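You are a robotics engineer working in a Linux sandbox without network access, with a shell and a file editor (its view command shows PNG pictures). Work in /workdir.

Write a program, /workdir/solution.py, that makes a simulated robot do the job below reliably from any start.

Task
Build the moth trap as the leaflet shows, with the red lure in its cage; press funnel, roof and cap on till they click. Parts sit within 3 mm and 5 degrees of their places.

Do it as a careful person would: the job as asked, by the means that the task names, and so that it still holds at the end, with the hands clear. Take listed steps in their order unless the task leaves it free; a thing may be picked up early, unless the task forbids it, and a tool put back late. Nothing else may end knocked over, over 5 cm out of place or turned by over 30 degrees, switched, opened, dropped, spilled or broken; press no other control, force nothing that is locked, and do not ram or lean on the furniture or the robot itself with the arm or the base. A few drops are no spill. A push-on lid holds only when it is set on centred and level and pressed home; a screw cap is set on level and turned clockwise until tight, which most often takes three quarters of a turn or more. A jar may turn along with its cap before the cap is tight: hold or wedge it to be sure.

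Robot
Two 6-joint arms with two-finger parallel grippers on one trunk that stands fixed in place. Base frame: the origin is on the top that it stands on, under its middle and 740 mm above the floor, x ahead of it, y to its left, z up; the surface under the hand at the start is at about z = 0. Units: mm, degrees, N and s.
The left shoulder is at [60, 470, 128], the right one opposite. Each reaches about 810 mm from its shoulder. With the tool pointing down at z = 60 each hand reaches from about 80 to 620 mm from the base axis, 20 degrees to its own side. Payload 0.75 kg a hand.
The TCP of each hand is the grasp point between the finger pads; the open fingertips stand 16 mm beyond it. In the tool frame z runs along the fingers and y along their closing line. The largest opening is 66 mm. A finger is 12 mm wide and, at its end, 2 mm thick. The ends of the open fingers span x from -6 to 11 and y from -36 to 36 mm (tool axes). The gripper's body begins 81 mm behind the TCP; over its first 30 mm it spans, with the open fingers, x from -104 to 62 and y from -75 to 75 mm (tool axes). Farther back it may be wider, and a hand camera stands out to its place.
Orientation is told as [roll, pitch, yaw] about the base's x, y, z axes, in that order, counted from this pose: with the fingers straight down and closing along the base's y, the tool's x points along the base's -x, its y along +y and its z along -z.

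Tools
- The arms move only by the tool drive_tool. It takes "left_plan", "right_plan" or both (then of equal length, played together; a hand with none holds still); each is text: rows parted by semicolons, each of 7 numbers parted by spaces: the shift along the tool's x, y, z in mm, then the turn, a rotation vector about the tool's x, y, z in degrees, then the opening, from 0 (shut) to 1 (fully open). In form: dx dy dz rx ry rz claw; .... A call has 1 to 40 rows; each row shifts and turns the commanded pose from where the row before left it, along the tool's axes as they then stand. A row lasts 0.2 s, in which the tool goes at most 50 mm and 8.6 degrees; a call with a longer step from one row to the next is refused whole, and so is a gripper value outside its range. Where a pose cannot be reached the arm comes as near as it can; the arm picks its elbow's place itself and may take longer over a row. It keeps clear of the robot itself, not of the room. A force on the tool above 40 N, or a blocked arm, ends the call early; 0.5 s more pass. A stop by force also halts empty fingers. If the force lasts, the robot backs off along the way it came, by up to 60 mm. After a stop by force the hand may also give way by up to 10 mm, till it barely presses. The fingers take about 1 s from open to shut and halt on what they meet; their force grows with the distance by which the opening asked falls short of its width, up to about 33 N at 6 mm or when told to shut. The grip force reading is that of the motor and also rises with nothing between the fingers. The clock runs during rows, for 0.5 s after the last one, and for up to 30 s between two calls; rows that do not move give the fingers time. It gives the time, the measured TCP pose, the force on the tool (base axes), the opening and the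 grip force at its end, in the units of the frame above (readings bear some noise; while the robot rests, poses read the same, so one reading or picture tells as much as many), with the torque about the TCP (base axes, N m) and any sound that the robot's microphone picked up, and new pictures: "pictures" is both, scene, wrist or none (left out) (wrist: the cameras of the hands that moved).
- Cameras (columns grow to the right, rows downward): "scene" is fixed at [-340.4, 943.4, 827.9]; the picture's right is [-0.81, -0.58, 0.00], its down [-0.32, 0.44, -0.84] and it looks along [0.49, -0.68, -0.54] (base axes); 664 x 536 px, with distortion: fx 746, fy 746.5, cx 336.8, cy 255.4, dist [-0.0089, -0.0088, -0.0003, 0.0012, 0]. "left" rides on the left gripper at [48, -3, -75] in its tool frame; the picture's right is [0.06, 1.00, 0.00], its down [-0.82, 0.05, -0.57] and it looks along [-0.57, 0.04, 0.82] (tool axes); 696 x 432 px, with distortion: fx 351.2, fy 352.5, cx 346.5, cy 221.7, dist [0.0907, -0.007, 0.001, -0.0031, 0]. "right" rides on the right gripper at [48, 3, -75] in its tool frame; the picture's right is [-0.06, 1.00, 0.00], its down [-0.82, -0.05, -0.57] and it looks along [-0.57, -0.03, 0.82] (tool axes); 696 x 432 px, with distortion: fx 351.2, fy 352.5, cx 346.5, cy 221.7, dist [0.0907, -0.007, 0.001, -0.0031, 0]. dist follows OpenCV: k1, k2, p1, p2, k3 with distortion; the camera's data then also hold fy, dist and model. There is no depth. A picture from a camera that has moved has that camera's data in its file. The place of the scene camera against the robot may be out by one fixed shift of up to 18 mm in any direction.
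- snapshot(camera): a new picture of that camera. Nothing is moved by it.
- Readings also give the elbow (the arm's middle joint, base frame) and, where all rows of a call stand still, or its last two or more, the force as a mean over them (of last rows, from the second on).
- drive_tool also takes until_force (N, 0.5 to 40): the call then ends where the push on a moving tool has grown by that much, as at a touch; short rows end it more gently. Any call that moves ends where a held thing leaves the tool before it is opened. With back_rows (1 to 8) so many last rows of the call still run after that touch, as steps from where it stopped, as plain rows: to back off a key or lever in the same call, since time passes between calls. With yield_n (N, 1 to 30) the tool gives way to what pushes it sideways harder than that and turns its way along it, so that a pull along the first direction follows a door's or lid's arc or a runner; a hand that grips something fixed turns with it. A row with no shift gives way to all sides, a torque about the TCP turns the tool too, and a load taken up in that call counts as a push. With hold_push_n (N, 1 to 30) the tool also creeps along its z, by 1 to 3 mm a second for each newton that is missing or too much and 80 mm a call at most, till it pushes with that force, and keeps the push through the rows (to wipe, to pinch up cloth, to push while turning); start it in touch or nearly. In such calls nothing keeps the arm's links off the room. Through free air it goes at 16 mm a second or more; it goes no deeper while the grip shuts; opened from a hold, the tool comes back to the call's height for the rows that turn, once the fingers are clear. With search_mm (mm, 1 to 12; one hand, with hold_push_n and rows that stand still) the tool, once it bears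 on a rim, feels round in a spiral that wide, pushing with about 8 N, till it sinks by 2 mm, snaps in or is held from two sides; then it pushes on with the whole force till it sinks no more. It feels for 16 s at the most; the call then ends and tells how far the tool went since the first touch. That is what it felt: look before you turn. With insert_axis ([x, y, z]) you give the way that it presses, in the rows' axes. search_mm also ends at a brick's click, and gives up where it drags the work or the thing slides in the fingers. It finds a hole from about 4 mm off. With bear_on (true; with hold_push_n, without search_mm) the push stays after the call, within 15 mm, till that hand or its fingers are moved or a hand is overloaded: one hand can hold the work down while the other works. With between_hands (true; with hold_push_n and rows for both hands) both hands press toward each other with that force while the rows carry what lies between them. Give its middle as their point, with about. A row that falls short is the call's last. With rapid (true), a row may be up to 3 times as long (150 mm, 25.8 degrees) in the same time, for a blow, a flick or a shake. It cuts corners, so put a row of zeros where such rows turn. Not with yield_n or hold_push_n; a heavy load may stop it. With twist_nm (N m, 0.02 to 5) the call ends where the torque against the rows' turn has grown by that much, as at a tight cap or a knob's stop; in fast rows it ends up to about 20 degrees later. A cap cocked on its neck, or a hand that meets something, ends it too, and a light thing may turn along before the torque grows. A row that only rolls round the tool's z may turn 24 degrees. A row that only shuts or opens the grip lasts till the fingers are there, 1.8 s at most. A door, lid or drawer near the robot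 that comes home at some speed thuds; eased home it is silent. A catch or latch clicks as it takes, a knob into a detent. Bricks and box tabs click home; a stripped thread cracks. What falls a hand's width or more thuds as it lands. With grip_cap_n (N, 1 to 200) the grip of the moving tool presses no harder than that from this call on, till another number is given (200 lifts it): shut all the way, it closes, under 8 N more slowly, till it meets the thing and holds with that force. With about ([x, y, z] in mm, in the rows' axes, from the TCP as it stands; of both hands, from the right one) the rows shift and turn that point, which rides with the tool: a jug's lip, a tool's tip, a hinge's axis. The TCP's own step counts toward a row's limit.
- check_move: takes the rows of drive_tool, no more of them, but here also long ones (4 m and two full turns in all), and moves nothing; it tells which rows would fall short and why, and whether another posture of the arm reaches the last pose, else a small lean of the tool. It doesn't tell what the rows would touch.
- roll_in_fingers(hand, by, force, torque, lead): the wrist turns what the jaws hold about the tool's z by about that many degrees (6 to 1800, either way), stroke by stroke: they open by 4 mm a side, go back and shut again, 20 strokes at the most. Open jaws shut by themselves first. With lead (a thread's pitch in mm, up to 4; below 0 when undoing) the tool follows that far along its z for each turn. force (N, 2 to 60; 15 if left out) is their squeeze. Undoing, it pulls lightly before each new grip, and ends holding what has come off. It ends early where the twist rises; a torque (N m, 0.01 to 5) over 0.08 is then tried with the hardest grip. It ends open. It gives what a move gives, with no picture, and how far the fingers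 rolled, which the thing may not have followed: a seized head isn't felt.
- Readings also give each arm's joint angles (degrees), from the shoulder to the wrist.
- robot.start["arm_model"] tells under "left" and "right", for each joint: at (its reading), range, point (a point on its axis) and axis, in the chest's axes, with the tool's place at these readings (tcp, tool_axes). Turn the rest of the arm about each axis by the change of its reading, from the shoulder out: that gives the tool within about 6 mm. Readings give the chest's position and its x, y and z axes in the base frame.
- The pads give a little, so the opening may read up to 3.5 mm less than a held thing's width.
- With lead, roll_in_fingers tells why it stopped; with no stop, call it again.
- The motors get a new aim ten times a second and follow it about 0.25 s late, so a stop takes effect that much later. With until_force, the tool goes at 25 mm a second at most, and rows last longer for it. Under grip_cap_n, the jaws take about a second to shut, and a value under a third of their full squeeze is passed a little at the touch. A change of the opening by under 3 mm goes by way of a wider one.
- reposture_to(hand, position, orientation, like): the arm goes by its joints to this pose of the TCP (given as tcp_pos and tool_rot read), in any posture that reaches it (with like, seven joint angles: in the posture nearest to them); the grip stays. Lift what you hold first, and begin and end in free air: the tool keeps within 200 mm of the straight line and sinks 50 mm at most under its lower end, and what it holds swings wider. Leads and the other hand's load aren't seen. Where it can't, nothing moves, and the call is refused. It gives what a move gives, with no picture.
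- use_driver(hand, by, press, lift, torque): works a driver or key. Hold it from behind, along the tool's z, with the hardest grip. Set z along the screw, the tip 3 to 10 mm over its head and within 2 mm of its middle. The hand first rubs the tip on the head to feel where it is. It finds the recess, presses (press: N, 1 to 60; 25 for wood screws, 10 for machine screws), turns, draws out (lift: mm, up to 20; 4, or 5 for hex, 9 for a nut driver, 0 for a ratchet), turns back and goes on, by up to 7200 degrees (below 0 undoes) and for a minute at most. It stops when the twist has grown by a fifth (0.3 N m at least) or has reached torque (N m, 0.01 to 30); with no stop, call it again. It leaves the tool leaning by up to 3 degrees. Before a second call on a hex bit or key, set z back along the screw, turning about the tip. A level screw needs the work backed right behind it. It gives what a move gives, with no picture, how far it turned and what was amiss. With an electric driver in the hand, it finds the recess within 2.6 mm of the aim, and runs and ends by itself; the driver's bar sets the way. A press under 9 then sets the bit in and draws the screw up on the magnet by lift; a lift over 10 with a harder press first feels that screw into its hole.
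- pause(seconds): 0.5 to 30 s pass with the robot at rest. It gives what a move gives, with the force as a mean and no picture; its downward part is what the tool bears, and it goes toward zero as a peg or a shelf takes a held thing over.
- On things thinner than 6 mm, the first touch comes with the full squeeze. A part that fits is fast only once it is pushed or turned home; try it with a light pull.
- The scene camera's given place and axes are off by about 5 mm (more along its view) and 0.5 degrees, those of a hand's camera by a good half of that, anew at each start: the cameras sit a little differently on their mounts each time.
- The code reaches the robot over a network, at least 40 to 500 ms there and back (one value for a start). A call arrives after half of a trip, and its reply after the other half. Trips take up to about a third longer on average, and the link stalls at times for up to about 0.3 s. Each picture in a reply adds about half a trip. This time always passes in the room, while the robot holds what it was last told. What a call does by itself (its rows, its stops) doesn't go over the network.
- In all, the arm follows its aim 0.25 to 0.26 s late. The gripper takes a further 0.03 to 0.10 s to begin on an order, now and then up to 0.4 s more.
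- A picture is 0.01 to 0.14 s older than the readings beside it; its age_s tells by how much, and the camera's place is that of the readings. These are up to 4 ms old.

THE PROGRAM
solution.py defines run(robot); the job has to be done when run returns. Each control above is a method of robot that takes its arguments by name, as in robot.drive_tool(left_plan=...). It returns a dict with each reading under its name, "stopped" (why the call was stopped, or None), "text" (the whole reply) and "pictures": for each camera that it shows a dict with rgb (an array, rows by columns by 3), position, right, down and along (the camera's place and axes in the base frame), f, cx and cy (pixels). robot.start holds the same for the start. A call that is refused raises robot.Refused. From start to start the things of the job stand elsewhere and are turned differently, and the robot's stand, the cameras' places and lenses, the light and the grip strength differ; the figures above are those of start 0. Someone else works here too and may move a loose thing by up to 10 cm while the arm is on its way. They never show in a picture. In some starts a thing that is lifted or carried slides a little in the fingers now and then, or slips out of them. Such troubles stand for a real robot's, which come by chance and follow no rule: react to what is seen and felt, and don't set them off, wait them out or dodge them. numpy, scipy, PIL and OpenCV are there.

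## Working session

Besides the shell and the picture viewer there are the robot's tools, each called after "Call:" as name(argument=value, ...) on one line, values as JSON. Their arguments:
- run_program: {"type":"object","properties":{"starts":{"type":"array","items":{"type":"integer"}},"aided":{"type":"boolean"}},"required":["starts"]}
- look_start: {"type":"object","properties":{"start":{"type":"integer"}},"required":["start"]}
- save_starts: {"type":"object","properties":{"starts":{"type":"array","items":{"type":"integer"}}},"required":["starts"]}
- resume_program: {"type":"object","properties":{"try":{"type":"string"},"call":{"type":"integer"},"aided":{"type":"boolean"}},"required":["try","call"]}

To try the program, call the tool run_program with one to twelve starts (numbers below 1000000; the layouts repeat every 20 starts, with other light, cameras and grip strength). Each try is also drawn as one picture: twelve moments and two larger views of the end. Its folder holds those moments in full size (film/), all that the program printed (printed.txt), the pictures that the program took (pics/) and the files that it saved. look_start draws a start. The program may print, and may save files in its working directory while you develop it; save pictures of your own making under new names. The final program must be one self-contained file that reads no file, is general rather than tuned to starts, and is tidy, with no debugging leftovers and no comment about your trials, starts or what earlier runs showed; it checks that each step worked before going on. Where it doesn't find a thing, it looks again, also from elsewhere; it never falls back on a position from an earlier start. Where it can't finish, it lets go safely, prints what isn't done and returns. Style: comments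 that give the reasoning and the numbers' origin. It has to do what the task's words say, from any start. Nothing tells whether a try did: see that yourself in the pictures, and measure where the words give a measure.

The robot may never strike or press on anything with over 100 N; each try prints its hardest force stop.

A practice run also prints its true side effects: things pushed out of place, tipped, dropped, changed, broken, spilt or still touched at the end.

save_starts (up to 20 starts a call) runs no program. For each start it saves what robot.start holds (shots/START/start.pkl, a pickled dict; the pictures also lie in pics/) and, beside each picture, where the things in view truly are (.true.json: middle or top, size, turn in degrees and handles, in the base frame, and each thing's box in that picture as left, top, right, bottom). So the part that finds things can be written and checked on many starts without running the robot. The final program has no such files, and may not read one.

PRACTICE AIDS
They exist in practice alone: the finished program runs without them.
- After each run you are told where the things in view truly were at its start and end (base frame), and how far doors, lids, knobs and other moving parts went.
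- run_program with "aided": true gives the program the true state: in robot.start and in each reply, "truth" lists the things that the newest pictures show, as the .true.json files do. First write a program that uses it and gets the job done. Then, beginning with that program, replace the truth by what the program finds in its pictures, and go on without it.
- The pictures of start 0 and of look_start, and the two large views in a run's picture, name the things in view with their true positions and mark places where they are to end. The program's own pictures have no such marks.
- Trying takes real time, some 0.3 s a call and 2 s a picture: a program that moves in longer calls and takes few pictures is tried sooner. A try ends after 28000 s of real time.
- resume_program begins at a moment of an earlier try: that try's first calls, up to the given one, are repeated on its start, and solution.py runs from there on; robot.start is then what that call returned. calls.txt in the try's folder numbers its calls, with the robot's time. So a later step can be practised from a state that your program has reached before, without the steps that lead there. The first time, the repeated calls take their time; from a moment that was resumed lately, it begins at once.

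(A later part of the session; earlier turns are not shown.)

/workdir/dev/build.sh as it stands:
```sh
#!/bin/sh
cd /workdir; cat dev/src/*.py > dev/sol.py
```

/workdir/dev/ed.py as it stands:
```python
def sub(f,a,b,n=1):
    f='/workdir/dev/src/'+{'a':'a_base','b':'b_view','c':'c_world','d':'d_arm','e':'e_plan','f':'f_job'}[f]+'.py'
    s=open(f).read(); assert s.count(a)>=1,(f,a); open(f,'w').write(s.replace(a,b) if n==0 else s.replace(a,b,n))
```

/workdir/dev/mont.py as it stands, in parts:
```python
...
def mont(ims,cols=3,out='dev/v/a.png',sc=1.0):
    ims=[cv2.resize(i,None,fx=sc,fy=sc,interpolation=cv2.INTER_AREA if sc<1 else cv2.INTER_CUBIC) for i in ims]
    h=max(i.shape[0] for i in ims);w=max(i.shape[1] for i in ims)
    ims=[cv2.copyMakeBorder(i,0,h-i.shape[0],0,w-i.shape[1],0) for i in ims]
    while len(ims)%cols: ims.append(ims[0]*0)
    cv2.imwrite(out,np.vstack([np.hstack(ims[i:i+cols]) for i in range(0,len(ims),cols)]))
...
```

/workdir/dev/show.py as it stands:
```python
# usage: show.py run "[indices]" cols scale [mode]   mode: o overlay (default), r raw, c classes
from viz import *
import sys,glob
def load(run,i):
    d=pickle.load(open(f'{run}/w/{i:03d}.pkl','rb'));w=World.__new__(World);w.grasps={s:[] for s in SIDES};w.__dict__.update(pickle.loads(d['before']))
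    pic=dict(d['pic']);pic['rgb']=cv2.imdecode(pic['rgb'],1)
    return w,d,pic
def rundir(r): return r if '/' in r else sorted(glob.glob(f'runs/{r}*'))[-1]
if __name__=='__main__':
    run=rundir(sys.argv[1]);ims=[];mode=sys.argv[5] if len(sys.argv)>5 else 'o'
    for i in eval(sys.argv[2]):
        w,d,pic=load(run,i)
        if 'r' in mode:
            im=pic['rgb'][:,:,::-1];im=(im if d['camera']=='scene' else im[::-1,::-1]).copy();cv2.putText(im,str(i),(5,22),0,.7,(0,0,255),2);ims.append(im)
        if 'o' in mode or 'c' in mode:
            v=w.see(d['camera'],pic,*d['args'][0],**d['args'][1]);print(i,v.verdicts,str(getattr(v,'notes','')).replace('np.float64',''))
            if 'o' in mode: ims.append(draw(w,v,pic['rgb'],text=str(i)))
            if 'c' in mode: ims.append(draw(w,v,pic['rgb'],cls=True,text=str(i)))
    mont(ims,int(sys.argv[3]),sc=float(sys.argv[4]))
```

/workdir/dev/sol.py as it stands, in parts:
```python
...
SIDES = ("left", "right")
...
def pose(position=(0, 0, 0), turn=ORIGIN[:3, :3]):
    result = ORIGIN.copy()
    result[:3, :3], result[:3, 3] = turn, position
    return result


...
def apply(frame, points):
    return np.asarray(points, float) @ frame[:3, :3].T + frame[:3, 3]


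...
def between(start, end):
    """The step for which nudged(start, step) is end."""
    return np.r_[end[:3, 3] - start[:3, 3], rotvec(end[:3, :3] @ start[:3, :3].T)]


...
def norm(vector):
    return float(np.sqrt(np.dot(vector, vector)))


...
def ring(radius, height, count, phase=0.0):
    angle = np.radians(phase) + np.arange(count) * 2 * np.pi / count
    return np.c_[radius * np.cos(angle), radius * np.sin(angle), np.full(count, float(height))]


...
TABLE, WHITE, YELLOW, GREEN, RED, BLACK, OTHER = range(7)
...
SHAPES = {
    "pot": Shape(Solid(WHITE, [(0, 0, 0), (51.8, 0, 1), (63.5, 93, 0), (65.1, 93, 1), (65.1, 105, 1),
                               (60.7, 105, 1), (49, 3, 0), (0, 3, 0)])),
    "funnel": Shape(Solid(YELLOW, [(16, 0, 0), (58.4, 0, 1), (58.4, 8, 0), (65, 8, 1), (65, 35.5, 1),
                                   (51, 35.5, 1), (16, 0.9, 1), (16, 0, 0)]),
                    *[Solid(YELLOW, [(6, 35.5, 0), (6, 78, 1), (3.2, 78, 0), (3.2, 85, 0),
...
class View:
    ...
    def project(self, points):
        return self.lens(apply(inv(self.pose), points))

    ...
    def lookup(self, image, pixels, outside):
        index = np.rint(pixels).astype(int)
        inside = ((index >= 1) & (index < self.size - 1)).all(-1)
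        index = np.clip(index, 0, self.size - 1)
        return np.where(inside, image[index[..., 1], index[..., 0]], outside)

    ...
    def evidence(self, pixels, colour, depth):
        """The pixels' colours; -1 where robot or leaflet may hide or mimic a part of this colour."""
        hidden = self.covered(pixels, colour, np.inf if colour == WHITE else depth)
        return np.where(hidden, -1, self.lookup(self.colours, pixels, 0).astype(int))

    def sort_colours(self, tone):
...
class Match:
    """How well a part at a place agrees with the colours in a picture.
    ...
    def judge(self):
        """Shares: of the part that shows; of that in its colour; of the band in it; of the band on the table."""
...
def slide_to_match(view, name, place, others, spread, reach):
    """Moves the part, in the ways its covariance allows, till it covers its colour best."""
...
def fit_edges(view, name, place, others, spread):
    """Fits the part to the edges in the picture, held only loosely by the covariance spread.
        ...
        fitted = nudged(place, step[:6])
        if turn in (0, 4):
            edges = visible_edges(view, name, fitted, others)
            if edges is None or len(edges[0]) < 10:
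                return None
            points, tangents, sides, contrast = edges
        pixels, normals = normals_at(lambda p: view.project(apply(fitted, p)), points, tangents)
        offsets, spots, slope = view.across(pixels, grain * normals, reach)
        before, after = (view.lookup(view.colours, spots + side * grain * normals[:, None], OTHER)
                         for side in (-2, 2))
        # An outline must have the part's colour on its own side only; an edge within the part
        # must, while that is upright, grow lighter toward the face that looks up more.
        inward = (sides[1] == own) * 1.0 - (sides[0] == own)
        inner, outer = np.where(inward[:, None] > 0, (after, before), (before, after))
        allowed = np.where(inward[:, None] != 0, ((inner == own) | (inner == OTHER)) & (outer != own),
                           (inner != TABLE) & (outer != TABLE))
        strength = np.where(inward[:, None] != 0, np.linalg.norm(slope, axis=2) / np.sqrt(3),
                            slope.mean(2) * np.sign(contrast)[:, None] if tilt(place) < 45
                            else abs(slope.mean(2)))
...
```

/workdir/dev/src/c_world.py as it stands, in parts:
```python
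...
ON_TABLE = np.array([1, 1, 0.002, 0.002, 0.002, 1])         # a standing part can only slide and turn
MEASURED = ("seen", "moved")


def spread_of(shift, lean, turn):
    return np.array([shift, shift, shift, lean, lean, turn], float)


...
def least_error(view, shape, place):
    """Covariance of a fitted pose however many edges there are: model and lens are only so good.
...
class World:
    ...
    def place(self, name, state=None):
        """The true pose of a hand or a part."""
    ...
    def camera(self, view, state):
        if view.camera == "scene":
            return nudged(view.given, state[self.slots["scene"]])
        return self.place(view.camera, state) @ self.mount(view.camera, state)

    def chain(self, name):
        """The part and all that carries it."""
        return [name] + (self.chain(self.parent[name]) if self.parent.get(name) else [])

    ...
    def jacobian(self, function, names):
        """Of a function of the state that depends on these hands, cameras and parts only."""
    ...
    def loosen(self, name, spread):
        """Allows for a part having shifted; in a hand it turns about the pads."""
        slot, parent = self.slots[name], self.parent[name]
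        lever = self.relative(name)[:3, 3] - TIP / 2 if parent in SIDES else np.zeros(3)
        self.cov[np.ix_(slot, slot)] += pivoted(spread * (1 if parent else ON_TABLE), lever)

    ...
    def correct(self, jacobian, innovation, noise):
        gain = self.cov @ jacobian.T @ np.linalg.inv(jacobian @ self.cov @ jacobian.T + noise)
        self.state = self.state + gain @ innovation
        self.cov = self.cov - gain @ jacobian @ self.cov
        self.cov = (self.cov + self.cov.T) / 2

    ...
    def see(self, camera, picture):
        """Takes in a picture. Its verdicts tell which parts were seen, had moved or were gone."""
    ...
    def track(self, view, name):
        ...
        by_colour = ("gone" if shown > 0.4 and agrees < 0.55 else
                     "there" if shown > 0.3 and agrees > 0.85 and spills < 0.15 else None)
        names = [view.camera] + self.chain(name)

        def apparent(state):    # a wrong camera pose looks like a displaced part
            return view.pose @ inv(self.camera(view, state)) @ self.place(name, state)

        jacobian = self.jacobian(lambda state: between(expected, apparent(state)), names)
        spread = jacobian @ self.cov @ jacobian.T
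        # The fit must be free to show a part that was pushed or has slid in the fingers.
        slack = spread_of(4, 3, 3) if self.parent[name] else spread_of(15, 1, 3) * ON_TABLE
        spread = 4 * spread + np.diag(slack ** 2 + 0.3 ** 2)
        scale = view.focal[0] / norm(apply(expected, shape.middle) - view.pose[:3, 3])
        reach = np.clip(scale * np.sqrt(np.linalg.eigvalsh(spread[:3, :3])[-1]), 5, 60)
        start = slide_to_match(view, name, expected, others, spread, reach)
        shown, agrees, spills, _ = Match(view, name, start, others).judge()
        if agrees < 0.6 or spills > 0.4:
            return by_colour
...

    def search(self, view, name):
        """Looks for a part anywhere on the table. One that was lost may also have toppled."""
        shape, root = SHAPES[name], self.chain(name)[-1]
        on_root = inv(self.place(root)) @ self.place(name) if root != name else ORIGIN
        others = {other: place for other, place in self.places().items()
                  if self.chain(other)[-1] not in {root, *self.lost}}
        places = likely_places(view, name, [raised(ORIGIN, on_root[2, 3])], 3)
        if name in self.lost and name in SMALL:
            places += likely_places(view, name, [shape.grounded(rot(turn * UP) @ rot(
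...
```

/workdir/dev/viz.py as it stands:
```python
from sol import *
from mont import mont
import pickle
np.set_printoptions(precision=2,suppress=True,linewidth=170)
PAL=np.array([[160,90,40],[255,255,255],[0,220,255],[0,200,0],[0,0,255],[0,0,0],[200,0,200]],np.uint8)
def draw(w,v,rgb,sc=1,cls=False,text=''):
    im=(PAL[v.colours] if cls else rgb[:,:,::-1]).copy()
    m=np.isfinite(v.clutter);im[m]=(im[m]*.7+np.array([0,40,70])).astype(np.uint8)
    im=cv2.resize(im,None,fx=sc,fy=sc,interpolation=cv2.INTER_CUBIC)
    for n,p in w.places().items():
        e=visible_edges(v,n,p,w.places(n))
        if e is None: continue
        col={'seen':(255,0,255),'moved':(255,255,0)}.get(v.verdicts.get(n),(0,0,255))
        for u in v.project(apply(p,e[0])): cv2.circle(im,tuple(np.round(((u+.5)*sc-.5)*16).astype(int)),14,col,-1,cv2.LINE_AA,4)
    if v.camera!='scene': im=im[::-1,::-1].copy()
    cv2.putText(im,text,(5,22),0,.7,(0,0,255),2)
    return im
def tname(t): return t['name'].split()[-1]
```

```bash
cd /workdir && export OMP_NUM_THREADS=1; python dev/show.py 025_start44 "[21,22,62,66,67,59]" 2 1 o | cut -c1-400
```

```text
21 {'pot': 'moved', 'funnel': 'seen', 'roof': 'hidden', 'cap': 'seen', 'cage': 'hidden', 'lure': 'hidden'} [('pot', (0.31), (0.98), (0.02), (0.67), (30.3)), ('funnel', (0.94), (1.0), (0.01), (0.88), (8.1)), ('cap', (0.17), (0.97), (0.0), (1.0), (3.2))]
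22 {'pot': 'moved', 'funnel': 'seen', 'roof': 'seen', 'cap': 'seen', 'cage': 'seen', 'lure': 'seen'} [('pot', (0.35), (0.95), (0.02), (0.73), (67.5)), ('funnel', (0.51), (0.99), (0.06), (0.9), (2.0)), ('roof', (0.23), (0.98), (0.0), (1.0), (1.1)), ('cap', (0.51), (1.0), (0.06), (0.93), (5.8)), ('cage', (0.79), (0.89), (0.0), (0.97), (2.5)), ('lure', (1.0), (0.99), (0.0), (1.0), (1.0))]
62 {'pot': 'hidden', 'funnel': 'hidden', 'roof': 'seen', 'cap': 'seen', 'cage': 'moved', 'lure': None} [('roof', (0.43), (0.98), (0.02), (1.0), (1.6)), ('cap', (0.17), (0.98), (0.01), (1.0), (0.9)), ('cage', (0.88), (0.82), (0.01), (0.84), (42.8))]
66 {'pot': 'hidden', 'funnel': 'hidden', 'roof': 'seen', 'cap': 'seen', 'cage': 'seen', 'lure': 'hidden'} [('roof', (0.89), (0.98), (0.03), (0.99), (1.5)), ('cap', (0.43), (0.98), (0.01), (1.0), (1.3)), ('cage', (1.0), (0.83), (0.0), (0.56), (26.1))]
67 {'pot': 'hidden', 'funnel': 'hidden', 'roof': 'seen', 'cap': 'hidden', 'cage': None, 'lure': 'hidden'} [('roof', (0.67), (0.97), (0.02), (0.86), (0.7))]
59 {'pot': 'hidden', 'funnel': 'hidden', 'roof': 'seen', 'cap': 'seen', 'cage': 'seen', 'lure': 'hidden'} [('roof', (0.42), (0.98), (0.01), (1.0), (1.9)), ('cap', (0.36), (0.96), (0.0), (1.0), (2.8)), ('cage', (0.88), (0.83), (0.0), (0.76), (12.6))]
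```

View /workdir/dev/v/a.png

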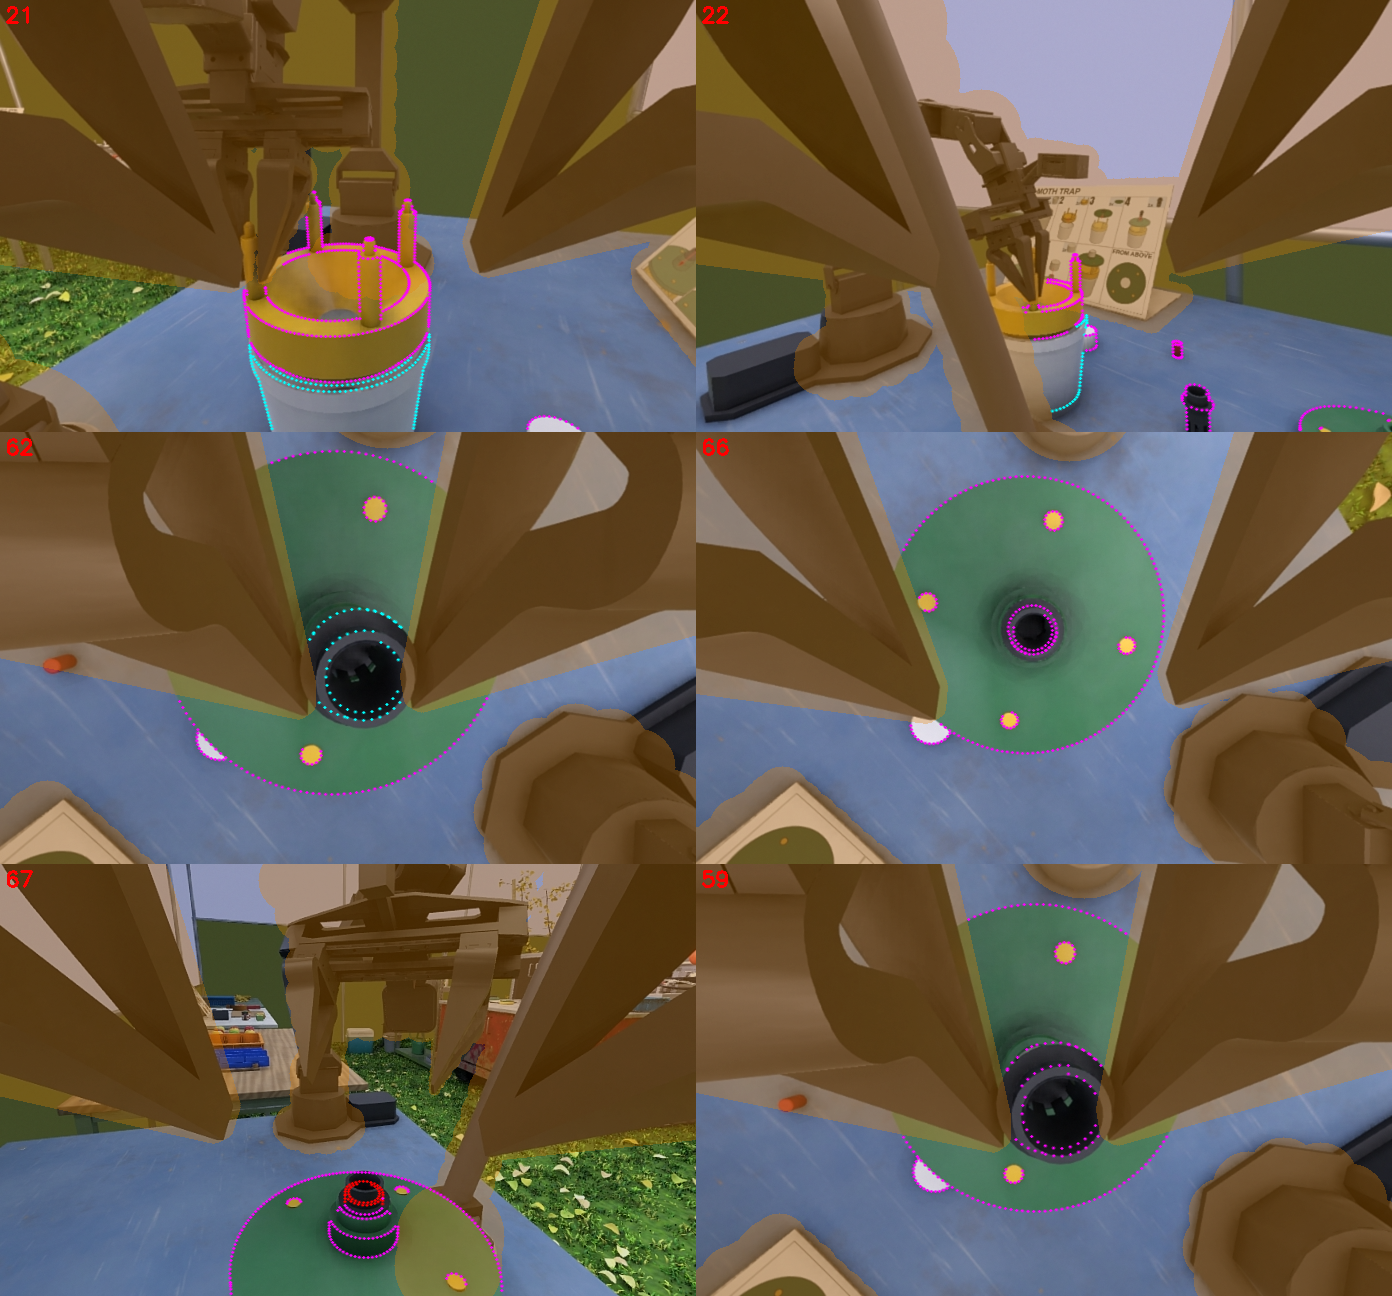

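```bash
cd /workdir && export OMP_NUM_THREADS=1; cat > dev/t23.py <<'EOF'
from show import *
import re
for run in sorted(sum([glob.glob(f'runs/{p}*') for p in sys.argv[1].split(',')],[])):
    L=[l for l in open(run+'/log.txt') if l.startswith('  #')]
    E=np.array([[float(x) for x in m.split(',')] for l in L[8:] for m in re.findall(r':s\(([^)]*)\)',l)]);off=np.median(E,0)*[1,1,0]
    for l in L[12:]:
        if ':m' not in l: continue
        i=int(l.split()[0][1:]);w,d,pic=load(run,i)
        before={n:apply(w.place(n),SHAPES[n].middle) for n in w.parent};par=dict(w.parent);lost=set(w.lost)
        v=w.see(d['camera'],pic)
        for n in re.findall(r'(\w+):m',l):
            if n not in d['truth'] or n not in before or n in lost: continue
            t=np.array(d['truth'][n]['centre'])+off;nt=[tuple(map(float,x[1:])) for x in getattr(v,'notes',[]) if x[0]==n]
            print(run[5:],i,d['camera'],n,par[n],v.verdicts.get(n),nt,'err %.1f -> %.1f'%(norm(before[n]-t),norm(apply(w.place(n),SHAPES[n].middle)-t)),flush=True)
EOF
python dev/t23.py 021,022,023,025 2>&1 | cut -c1-170
```

```text
021_start11 67 right cap right moved [(0.87, 0.99, 0.0, 0.97, 33.2)] err 0.6 -> 0.4
021_start13 23 right roof None moved [(0.8, 0.98, 0.04, 0.99, 0.4)] err 52.5 -> 2.7
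021_start13 31 left funnel pot moved [(0.32, 1.0, 0.0, 0.8, 41.4)] err 0.8 -> 0.7
021_start13 32 left funnel pot moved [(0.34, 0.99, 0.02, 0.79, 34.8)] err 0.7 -> 0.6
021_start13 59 right funnel pot moved [(0.38, 0.98, 0.0, 0.89, 62.0)] err 0.9 -> 0.7
021_start13 59 right roof funnel moved [(0.95, 0.98, 0.03, 0.96, 54.9)] err 0.8 -> 0.8
021_start14 24 right roof None moved [(0.69, 0.98, 0.01, 0.96, 0.9)] err 70.7 -> 1.5
021_start15 28 left funnel pot moved [(0.46, 0.96, 0.01, 0.87, 66.5)] err 0.2 -> 0.8
021_start15 62 left roof funnel moved [(0.47, 0.99, 0.0, 0.86, 248.4)] err 0.3 -> 4.9
021_start15 63 right roof funnel moved [(0.69, 0.95, 0.01, 0.95, 50.1)] err 4.9 -> 0.6
022_start13 50 right roof funnel moved [(0.56, 0.99, 0.05, 0.87, 102.7)] err 0.9 -> 2.5
022_start13 51 left roof funnel moved [(0.66, 0.99, 0.04, 0.95, 59.0)] err 2.5 -> 1.0
022_start16 59 scene funnel pot moved [(0.61, 0.79, 0.02, 0.81, 127.5)] err 0.3 -> 2.8
022_start16 59 scene roof funnel moved [(0.95, 0.98, 0.05, 0.95, 582.6)] err 0.4 -> 2.8
022_start17 39 right pot None moved [(0.49, 0.99, 0.0, 0.98, 33.4)] err 0.8 -> 3.3
022_start18 30 left funnel pot moved [(0.42, 0.99, 0.02, 0.73, 129.4)] err 0.3 -> 1.0
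022_start18 31 left funnel pot moved [(0.48, 0.98, 0.02, 0.78, 68.0)] err 1.0 -> 0.7
022_start19 30 left funnel pot moved [(0.39, 0.98, 0.01, 0.8, 38.9)] err 0.5 -> 1.5
023_start22 12 left pot None moved [(0.5, 0.99, 0.01, 0.82, 489.2)] err 0.9 -> 38.1
023_start22 20 left pot None moved [(1.0, 0.98, 0.03, 0.87, 401.7)] err 35.1 -> 0.8
023_start22 30 left funnel None moved [(0.59, 0.87, 0.03, 0.93, 102.5)] err 1.6 -> 1.2
023_start22 68 left cap None moved [(0.9, 0.96, 0.02, 0.66, 40.7)] err 0.3 -> 3.3
023_start25 16 right pot right moved [(0.42, 0.98, 0.25, 0.85, 34.2)] err 3.5 -> 4.0
023_start26 30 left funnel pot moved [(0.4, 0.98, 0.01, 0.81, 30.4)] err 1.1 -> 1.5
023_start29 17 right pot left moved [(0.63, 0.96, 0.03, 0.67, 101.5)] err 10.6 -> 3.5
023_start29 17 right funnel None moved [(0.38, 0.98, 0.0, 0.68, 37.8)] err 1.4 -> 5.9
023_start29 28 right pot None moved [(0.41, 0.98, 0.07, 0.76, 97.8)] err 0.8 -> 3.3
023_start29 34 right roof None moved [(0.71, 0.97, 0.03, 0.76, 52.4)] err 1.1 -> 2.0
023_start30 40 left funnel pot moved [(0.46, 0.96, 0.02, 0.72, 58.7)] err 0.6 -> 1.8
023_start30 87 right pot None moved [(0.32, 1.0, 0.0, 0.72, 72.9)] err 1.1 -> 16.0
023_start30 91 left roof funnel moved [(0.96, 1.0, 0.06, 0.9, 43.2)] err 15.5 -> 1.2
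023_start30 92 right pot None moved [(0.53, 1.0, 0.05, 0.77, 32.4)] err 1.3 -> 1.6
023_start30 92 right roof funnel moved [(0.94, 0.98, 0.07, 0.82, 80.7)] err 1.2 -> 1.5
023_start44 12 left funnel None moved [(0.87, 1.0, 0.0, 0.91, 0.3)] err 86.3 -> 0.5
023_start44 20 right pot None moved [(0.53, 1.0, 0.03, 0.7, 80.2)] err 1.0 -> 17.3
023_start44 26 right pot None moved [(0.67, 0.98, 0.0, 0.75, 210.1)] err 18.2 -> 1.1
025_start30 12 right pot None moved [(0.55, 0.99, 0.02, 0.93, 31.8)] err 1.9 -> 1.2
025_start30 27 left pot None moved [(0.45, 0.99, 0.01, 0.88, 226.1)] err 0.9 -> 61.9
025_start30 28 left pot None moved [(0.56, 0.95, 0.01, 0.79, 39.7)] err 61.9 -> 84.8
025_start30 32 left pot None moved [(0.56, 0.98, 0.09, 0.82, 340.7)] err 86.8 -> 23.5
025_start30 39 left pot None moved [(0.62, 0.98, 0.12, 0.79, 37.2)] err 22.6 -> 1.0
025_start30 51 left funnel pot moved [(0.56, 0.97, 0.02, 0.68, 38.5)] err 1.5 -> 2.4
025_start44 21 right pot None moved [(0.31, 0.98, 0.02, 0.67, 30.3)] err 1.4 -> 2.6
025_start44 22 right pot None moved [(0.35, 0.95, 0.02, 0.73, 67.5)] err 2.6 -> 15.9
025_start44 25 right pot None moved [(0.53, 0.99, 0.03, 0.77, 132.2)] err 14.1 -> 1.3
025_start44 40 left funnel pot moved [(0.31, 1.0, 0.02, 0.78, 83.1)] err 1.3 -> 2.0
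025_start44 41 left funnel pot moved [(0.36, 0.97, 0.0, 0.76, 34.8)] err 2.0 -> 0.9
025_start44 42 left funnel pot moved [(0.47, 0.98, 0.01, 0.76, 46.4)] err 0.9 -> 0.8
025_start44 60 left cage right moved [(0.47, 0.9, 0.01, 0.8, 36.0)] err 4.7 -> 0.8
025_start44 62 right cage right moved [(0.88, 0.82, 0.01, 0.84, 42.8)] err 1.7 -> 5.4
025_start44 64 left cage right moved [(0.46, 0.9, 0.01, 0.76, 47.3)] err 5.7 -> 1.3
025_start44 71 left roof funnel moved [(0.83, 0.97, 0.02, 1.0, 111.4)] err 3.0 -> 1.0
025_start44 79 left roof funnel moved [(0.86, 0.97, 0.01, 0.99, 332.6)] err 2.1 -> 1.1
```

```bash
cd /workdir && export OMP_NUM_THREADS=1; cat > dev/t24.py <<'EOF'
from show import *
ims=[]
for run,i in eval(sys.argv[1]):
    w,d,pic=load(rundir(run),i);p=w.place('cage');v=w.see(d['camera'],pic);p=w.place('cage')
    u=v.project(apply(p,ring(10.4,53,12))).round().astype(int)
    c=v.image[u[:,1],u[:,0]];r,g,b=np.log(c+4).T;t=w.tone[d['camera']]
    print(run,i,v.verdicts['cage'],'light',np.percentile(np.log(c.mean(1)+4)-t[2],[20,50,80]),'bluish',np.percentile(b-r-t[0],[20,50,80]),np.bincount(v.colours[u[:,1],u[:,0]],minlength=7))
    m=v.project(apply(p,[0,0,45])).astype(int);R=int(np.ptp(u,axis=0).max()*1.4)
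    for im in (pic['rgb'][:,:,::-1],PAL[v.colours]):
        ims.append(cv2.resize(cv2.getRectSubPix(np.ascontiguousarray(im),(2*R,2*R),(float(m[0]),float(m[1])))[::-1,::-1],(230,230),interpolation=cv2.INTER_NEAREST))
mont(ims,6,sc=1)
EOF
python dev/t24.py "[('025_start44',62),('025_start44',66),('025_start44',67),('025_start44',68),('022_start18',68),('023_start21',69),('023_start29',69),('023_start22',78),('021_start13',43)]"
```

```text
025_start44 62 moved light [-1.38 -0.51 -0.46] bluish [-0.32 -0.31 -0.28] [0 6 0 0 0 6 0]
025_start44 66 seen light [-1.06 -0.53 -0.5 ] bluish [-0.3  -0.3  -0.29] [0 3 0 0 0 9 0]
025_start44 67 None light [-1.98 -1.53 -1.33] bluish [-0.31 -0.22 -0.15] [ 0  0  0  0  0 12  0]
025_start44 68 seen light [-0.62 -0.6  -0.52] bluish [-0.3  -0.29 -0.28] [ 0  1  0  0  0 11  0]
022_start18 68 gone light [-0.46 -0.37 -0.29] bluish [-0.37 -0.35 -0.33] [ 0 12  0  0  0  0  0]
023_start21 69 gone light [-0.35 -0.29 -0.23] bluish [-0.39 -0.38 -0.36] [ 0 12  0  0  0  0  0]
023_start29 69 gone light [-0.44 -0.41 -0.35] bluish [-0.33 -0.32 -0.31] [ 0 12  0  0  0  0  0]
023_start22 78 seen light [-0.52 -0.47 -0.44] bluish [-0.32 -0.31 -0.3 ] [0 8 0 0 0 4 0]
021_start13 43 seen light [-1.39 -1.22 -0.81] bluish [-0.3  -0.26 -0.21] [ 0  1  0  0  0 11  0]
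```

View /workdir/dev/v/a.png

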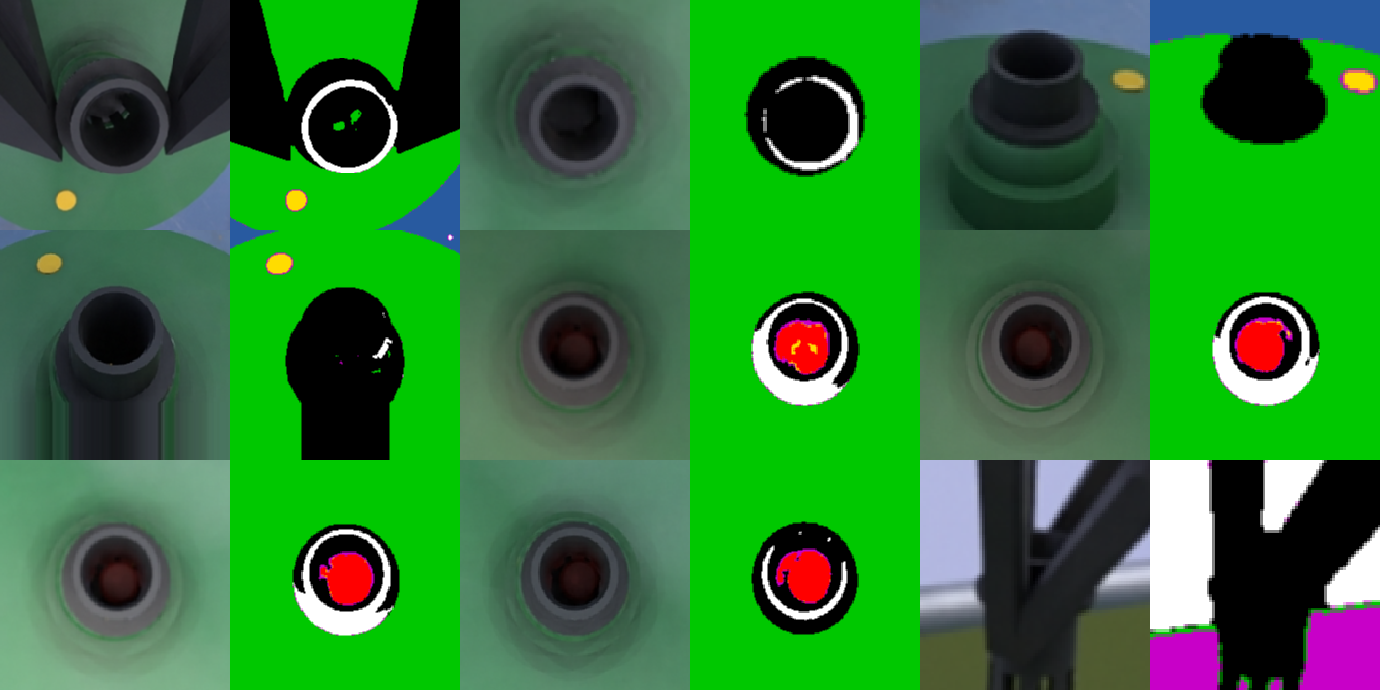

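```bash
cd /workdir && export OMP_NUM_THREADS=1; cat > dev/sh2.py <<'EOF'
# sh2.py "[(run,i),...]" cols scale mode
from show import *
ims=[];mode=sys.argv[4]
for run,i in eval(sys.argv[1]):
    w,d,pic=load(rundir(run),i);v=w.see(d['camera'],pic)
    print(run,i,{k:x for k,x in v.verdicts.items() if x!='hidden'},[(n[0],*map(float,n[1:])) for n in getattr(v,'notes',[])])
    if 'r' in mode: im=pic['rgb'][:,:,::-1];ims.append((im if d['camera']=='scene' else im[::-1,::-1]).copy())
    if 'o' in mode: ims.append(draw(w,v,pic['rgb'],text=str(i)))
    if 'c' in mode: ims.append(draw(w,v,pic['rgb'],cls=True,text=str(i)))
mont(ims,int(sys.argv[2]),sc=float(sys.argv[3]))
EOF
python dev/sh2.py "[('023_start22',12),('025_start30',27),('023_start44',20),('023_start30',87),('021_start15',62),('022_start18',30)]" 2 1 o | cut -c1-300
```

```text
023_start22 12 {'pot': 'moved', 'funnel': 'gone'} [('pot', 0.5, 0.99, 0.01, 0.82, 489.2)]
025_start30 27 {'pot': 'moved', 'funnel': 'seen', 'roof': 'seen', 'cage': 'seen', 'lure': 'seen'} [('pot', 0.45, 0.99, 0.01, 0.88, 226.1), ('funnel', 0.6, 0.99, 0.0, 0.98, 9.0), ('roof', 0.32, 0.99, 0.03, 0.74, 13.7), ('cage', 1.0, 0.84, 0.0, 0.93, 2.3), ('lure', 1.0, 0.99, 0.0, 1.0, 5.5)]
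023_start44 20 {'pot': 'moved', 'funnel': 'seen', 'roof': 'seen', 'cap': 'seen', 'cage': 'seen', 'lure': 'seen'} [('pot', 0.53, 1.0, 0.03, 0.7, 80.2), ('funnel', 0.8, 1.0, 0.06, 0.85, 16.1), ('roof', 0.21, 0.99, 0.02, 0.97, 1.5), ('cap', 0.5, 1.0, 0.08, 1.0, 9.7), ('cage', 0.83, 0.88, 0.0, 0.91, 1.9
023_start30 87 {'pot': 'moved'} [('pot', 0.32, 1.0, 0.0, 0.72, 72.9)]
021_start15 62 {'roof': 'moved', 'cap': 'seen'} [('roof', 0.47, 0.99, 0.0, 0.86, 248.4), ('cap', 0.9, 1.0, 0.0, 0.97, 0.2)]
022_start18 30 {'funnel': 'moved', 'roof': 'seen'} [('funnel', 0.42, 0.99, 0.02, 0.73, 129.4), ('roof', 0.91, 0.98, 0.05, 0.84, 2.2)]
```

View /workdir/dev/v/a.png

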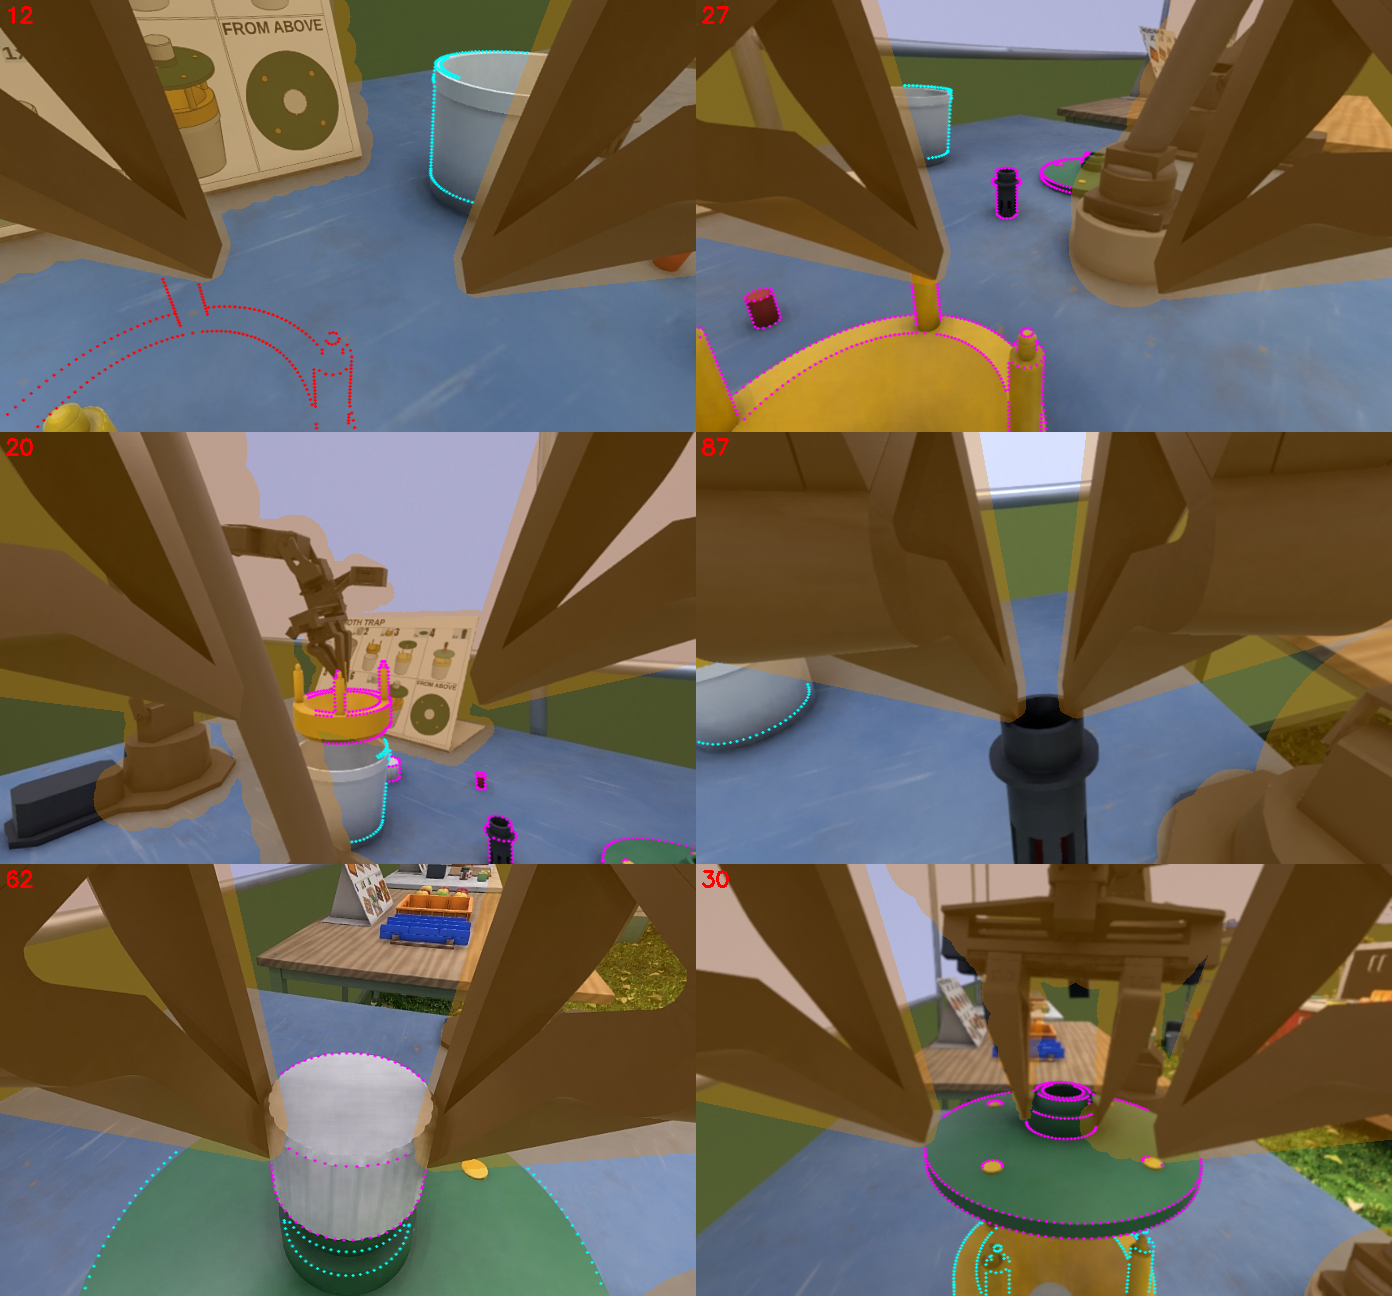

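```bash
cd /workdir/dev && export OMP_NUM_THREADS=1; python - <<'EOF'
from ed import sub
s=open('src/c_world.py').read()
a=s.index('        spread = jacobian @ self.cov @ jacobian.T\n');b=s.index('    def search(self, view, name):')
new='''
        def weigh(fit):
            """The fit as a measurement, and its squared distance from what was expected, in standard errors."""
            rows, innovation = fit.rows @ jacobian, fit.values - fit.rows @ between(fit.pose, expected)
            noise = np.eye(len(rows)) + fit.rows @ least_error(view, shape, fit.pose) @ fit.rows.T
            return (rows, innovation, noise), innovation @ np.linalg.solve(rows @ self.cov @ rows.T + noise, innovation)

        tight = 4 * jacobian @ self.cov @ jacobian.T + 0.3 ** 2 * np.eye(6)
        # The fit must be free to show a part that was pushed or has slid in the fingers.
        spread = tight + np.diag((spread_of(4, 3, 3) if self.parent[name] else spread_of(15, 1, 3) * ON_TABLE) ** 2)
        scale = view.focal[0] / norm(apply(expected, shape.middle) - view.pose[:3, 3])
        reach = np.clip(scale * np.sqrt(np.linalg.eigvalsh(spread[:3, :3])[-1]), 5, 60)
        start = slide_to_match(view, name, expected, others, spread, reach)
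        shown, agrees, spills, _ = Match(view, name, start, others).judge()
        if agrees < 0.6 or spills > 0.4:
            return by_colour
        fit, verdict = fit_edges(view, name, start, others, spread), "seen"
        if fit is None or fit.share < 0.5:
            return by_colour
        view.notes = getattr(view, 'notes', []) + [(name, round(shown, 2), round(agrees, 2), round(spills, 2), round(fit[3], 2), round(weigh(fit)[1], 1))]  # DEV
        if weigh(fit)[1] > SURPRISE:
            # So free a fit may also lock onto shading; one from the expected place comes first.
            near = fit_edges(view, name, expected, others, tight)
            held = self.chain(name)[-1] in SIDES
            view.notes += [(name, 0, 0, 0, round(near[3], 2), round(weigh(near)[1], 1))] if near else []  # DEV
            if near is not None and near.share > max(fit.share - 0.2, 0.5) and weigh(near)[1] < SURPRISE:
                fit = near
            elif shown > 0.3 and fit.share > 0.65 if held else shown > 0.5 and fit.share > 0.8:
                verdict = "moved"
                for size in (1, 2, 4, 8, 15):   # no more is forgotten than it takes to explain the picture
                    if weigh(fit)[1] > SURPRISE / 3:
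                        self.loosen(name if held else self.chain(name)[-1], spread_of(size, size, size))
            else:
                return None
        self.correct(*weigh(fit)[0])
        view.pose = self.camera(view, self.state)
        return verdict

'''
open('src/c_world.py','w').write(s[:a]+new+s[b:])
sub('c','''MEASURED = ("seen", "moved")
''','''MEASURED = ("seen", "moved")
SURPRISE = 30.0     # a squared error that is far beyond chance for six degrees of freedom
''')
sub('b','''        return np.where(hidden, -1, self.lookup(self.colours, pixels, 0).astype(int))
''','''        return np.where(hidden, -1, self.colour_at(pixels, colour))

    def colour_at(self, pixels, sought):
        """Seen from above, the cage's top shines as grey as white in the shade: that tells nothing."""
        seen = self.lookup(self.colours, pixels, OTHER).astype(int)
        return np.where((seen == WHITE) & (sought == BLACK), OTHER, seen)
''')
sub('b','''        before, after = (view.lookup(view.colours, spots + side * grain * normals[:, None], OTHER)
                         for side in (-2, 2))
''','''        before, after = (view.colour_at(spots + side * grain * normals[:, None], own) for side in (-2, 2))
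''')
EOF
cd ..; sh dev/build.sh; python dev/t23.py 021,022,023,025 2>&1 | cut -c1-190
```

```text
021_start11 67 right cap right moved [(0.87, 0.99, 0.0, 0.97, 33.2), (0.0, 0.0, 0.0, 0.97, 32.0)] err 0.6 -> 0.4
021_start13 23 right roof None moved [(0.8, 0.98, 0.04, 0.99, 0.4)] err 52.5 -> 2.7
021_start13 31 left funnel pot seen [(0.32, 1.0, 0.0, 0.8, 41.4), (0.0, 0.0, 0.0, 0.78, 10.0)] err 0.8 -> 0.5
021_start13 32 left funnel pot seen [(0.34, 0.99, 0.02, 0.79, 34.8), (0.0, 0.0, 0.0, 0.79, 2.5)] err 0.7 -> 0.3
021_start13 59 right funnel pot seen [(0.38, 0.98, 0.0, 0.89, 62.0), (0.0, 0.0, 0.0, 0.89, 6.1)] err 0.9 -> 0.7
021_start13 59 right roof funnel seen [(0.94, 0.99, 0.03, 0.96, 2.7)] err 0.8 -> 0.6
021_start14 24 right roof None moved [(0.69, 0.98, 0.01, 0.96, 0.9)] err 70.7 -> 1.5
021_start15 28 left funnel pot seen [(0.46, 0.96, 0.01, 0.87, 66.5), (0.0, 0.0, 0.0, 0.87, 3.2)] err 0.2 -> 0.5
021_start15 62 left roof funnel seen [(0.47, 0.99, 0.0, 0.86, 248.4), (0.0, 0.0, 0.0, 0.98, 0.6)] err 0.3 -> 0.3
021_start15 63 right roof funnel moved [(0.69, 0.95, 0.01, 0.95, 50.1), (0.0, 0.0, 0.0, 0.96, 49.8)] err 4.9 -> 0.6
022_start13 50 right roof funnel seen [(0.56, 0.99, 0.05, 0.87, 102.7), (0.0, 0.0, 0.0, 0.88, 1.1)] err 0.9 -> 0.7
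022_start13 51 left roof funnel moved [(0.66, 0.99, 0.04, 0.95, 59.0), (0.0, 0.0, 0.0, 0.95, 57.7)] err 2.5 -> 1.0
022_start16 59 scene funnel pot seen [(0.45, 1.0, 0.01, 0.92, 7.5)] err 0.3 -> 0.6
022_start16 59 scene roof funnel seen [(0.95, 0.98, 0.05, 0.96, 7.5)] err 0.4 -> 0.6
022_start17 39 right pot None None [(0.49, 0.99, 0.0, 0.98, 33.4), (0.0, 0.0, 0.0, 0.91, 47.4)] err 0.8 -> 0.6
022_start18 30 left funnel pot seen [(0.42, 0.99, 0.02, 0.73, 129.4), (0.0, 0.0, 0.0, 0.78, 1.6)] err 0.3 -> 0.4
022_start18 31 left funnel pot seen [(0.48, 0.98, 0.02, 0.78, 68.0), (0.0, 0.0, 0.0, 0.78, 29.6)] err 1.0 -> 0.4
022_start19 30 left funnel pot seen [(0.39, 0.98, 0.01, 0.8, 38.9), (0.0, 0.0, 0.0, 0.79, 5.4)] err 0.5 -> 0.7
023_start22 12 left pot None seen [(0.5, 0.99, 0.01, 0.82, 489.2), (0.0, 0.0, 0.0, 0.76, 1.4)] err 0.9 -> 0.8
023_start22 20 left pot None moved [(1.0, 0.98, 0.03, 0.87, 401.7), (0.0, 0.0, 0.0, 0.02, 7.0)] err 35.1 -> 0.8
023_start22 30 left funnel None moved [(0.59, 0.87, 0.03, 0.93, 102.5), (0.0, 0.0, 0.0, 0.35, 18.4)] err 1.6 -> 1.2
023_start22 68 left cap None None [(0.9, 0.96, 0.02, 0.66, 40.7), (0.0, 0.0, 0.0, 0.67, 36.7)] err 0.3 -> 0.3
023_start25 16 right pot right seen [(0.42, 0.98, 0.25, 0.85, 34.2), (0.0, 0.0, 0.0, 0.89, 3.6)] err 3.5 -> 2.7
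023_start26 30 left funnel pot seen [(0.4, 0.98, 0.01, 0.81, 30.4), (0.0, 0.0, 0.0, 0.79, 27.5)] err 1.1 -> 1.2
023_start29 17 right pot left moved [(0.63, 0.96, 0.03, 0.67, 101.5), (0.0, 0.0, 0.0, 0.81, 114.8)] err 10.6 -> 1.4
023_start29 17 right funnel None seen [(0.38, 0.98, 0.0, 0.68, 37.8), (0.0, 0.0, 0.0, 0.64, 26.3)] err 1.4 -> 1.3
023_start29 28 right pot None seen [(0.41, 0.98, 0.07, 0.76, 97.8), (0.0, 0.0, 0.0, 0.83, 0.4)] err 0.8 -> 1.0
023_start29 34 right roof None seen [(0.71, 0.97, 0.03, 0.76, 52.4), (0.0, 0.0, 0.0, 0.97, 1.1)] err 1.1 -> 1.1
023_start30 40 left funnel pot seen [(0.46, 0.96, 0.02, 0.72, 58.7), (0.0, 0.0, 0.0, 0.8, 1.3)] err 0.6 -> 0.6
023_start30 87 right pot None None [(0.32, 1.0, 0.0, 0.72, 72.9), (0.0, 0.0, 0.0, 0.57, 65.1)] err 1.1 -> 1.1
023_start30 91 left roof funnel moved [(0.96, 1.0, 0.06, 0.9, 43.2), (0.0, 0.0, 0.0, 0.95, 42.7)] err 15.5 -> 1.2
023_start30 92 right pot None None [(0.53, 1.0, 0.05, 0.77, 32.4), (0.0, 0.0, 0.0, 0.58, 31.6)] err 1.3 -> 1.5
023_start30 92 right roof funnel seen [(0.94, 0.99, 0.05, 0.83, 3.6)] err 1.2 -> 1.5
023_start44 12 left funnel None moved [(0.87, 1.0, 0.0, 0.91, 0.3)] err 86.3 -> 0.5
023_start44 20 right pot None seen [(0.53, 1.0, 0.03, 0.7, 80.2), (0.0, 0.0, 0.0, 0.66, 1.9)] err 1.0 -> 0.7
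023_start44 26 right pot None None [(0.67, 0.98, 0.0, 0.75, 210.1), (0.0, 0.0, 0.0, 0.04, 16.6)] err 18.2 -> 18.2
025_start30 12 right pot None moved [(0.55, 0.99, 0.02, 0.93, 31.8), (0.0, 0.0, 0.0, 0.75, 40.6)] err 1.9 -> 1.2
025_start30 27 left pot None seen [(0.45, 0.99, 0.01, 0.88, 226.1), (0.0, 0.0, 0.0, 0.81, 3.9)] err 0.9 -> 0.6
025_start30 28 left pot None seen [(0.56, 0.95, 0.01, 0.79, 39.7), (0.0, 0.0, 0.0, 0.64, 26.5)] err 61.9 -> 68.7
025_start30 32 left pot None moved [(0.56, 0.98, 0.09, 0.82, 340.7), (0.0, 0.0, 0.0, 0.54, 30.7)] err 86.8 -> 23.5
025_start30 39 left pot None None [(0.62, 0.98, 0.12, 0.79, 37.2)] err 22.6 -> 22.5
025_start30 51 left funnel pot seen [(0.56, 0.97, 0.02, 0.68, 38.5), (0.0, 0.0, 0.0, 0.77, 1.9)] err 1.5 -> 1.4
025_start44 21 right pot None None [(0.31, 0.98, 0.02, 0.67, 30.3), (0.0, 0.0, 0.0, 0.66, 31.2)] err 1.4 -> 1.4
025_start44 22 right pot None None [(0.35, 0.95, 0.02, 0.73, 67.5), (0.0, 0.0, 0.0, 0.62, 46.8)] err 2.6 -> 2.7
025_start44 25 right pot None moved [(0.53, 0.99, 0.03, 0.77, 132.2), (0.0, 0.0, 0.0, 0.04, 50.4), (0.54, 0.99, 0.02, 0.76, 1.7)] err 14.1 -> 1.4
025_start44 40 left funnel pot seen [(0.31, 1.0, 0.02, 0.78, 83.1), (0.0, 0.0, 0.0, 0.8, 1.1)] err 1.3 -> 1.3
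025_start44 41 left funnel pot seen [(0.36, 0.97, 0.0, 0.76, 34.8), (0.0, 0.0, 0.0, 0.73, 8.5)] err 2.0 -> 1.2
025_start44 42 left funnel pot seen [(0.47, 0.98, 0.01, 0.76, 46.4), (0.0, 0.0, 0.0, 0.85, 1.9)] err 0.9 -> 1.0
025_start44 60 left cage right moved [(0.47, 0.94, 0.01, 0.98, 35.1), (0.0, 0.0, 0.0, 0.98, 35.4)] err 4.7 -> 0.4
025_start44 62 right cage right seen [(0.88, 0.95, 0.0, 1.0, 1.8)] err 1.7 -> 1.6
025_start44 64 left cage right moved [(0.46, 0.91, 0.01, 0.86, 48.9), (0.0, 0.0, 0.0, 0.88, 48.1)] err 5.7 -> 0.8
025_start44 71 left roof funnel moved [(0.83, 0.97, 0.02, 1.0, 111.4), (0.0, 0.0, 0.0, 1.0, 109.9)] err 3.0 -> 1.0
025_start44 79 left roof funnel moved [(0.86, 0.97, 0.01, 0.99, 332.6), (0.0, 0.0, 0.0, 0.99, 320.4)] err 2.1 -> 1.1
```

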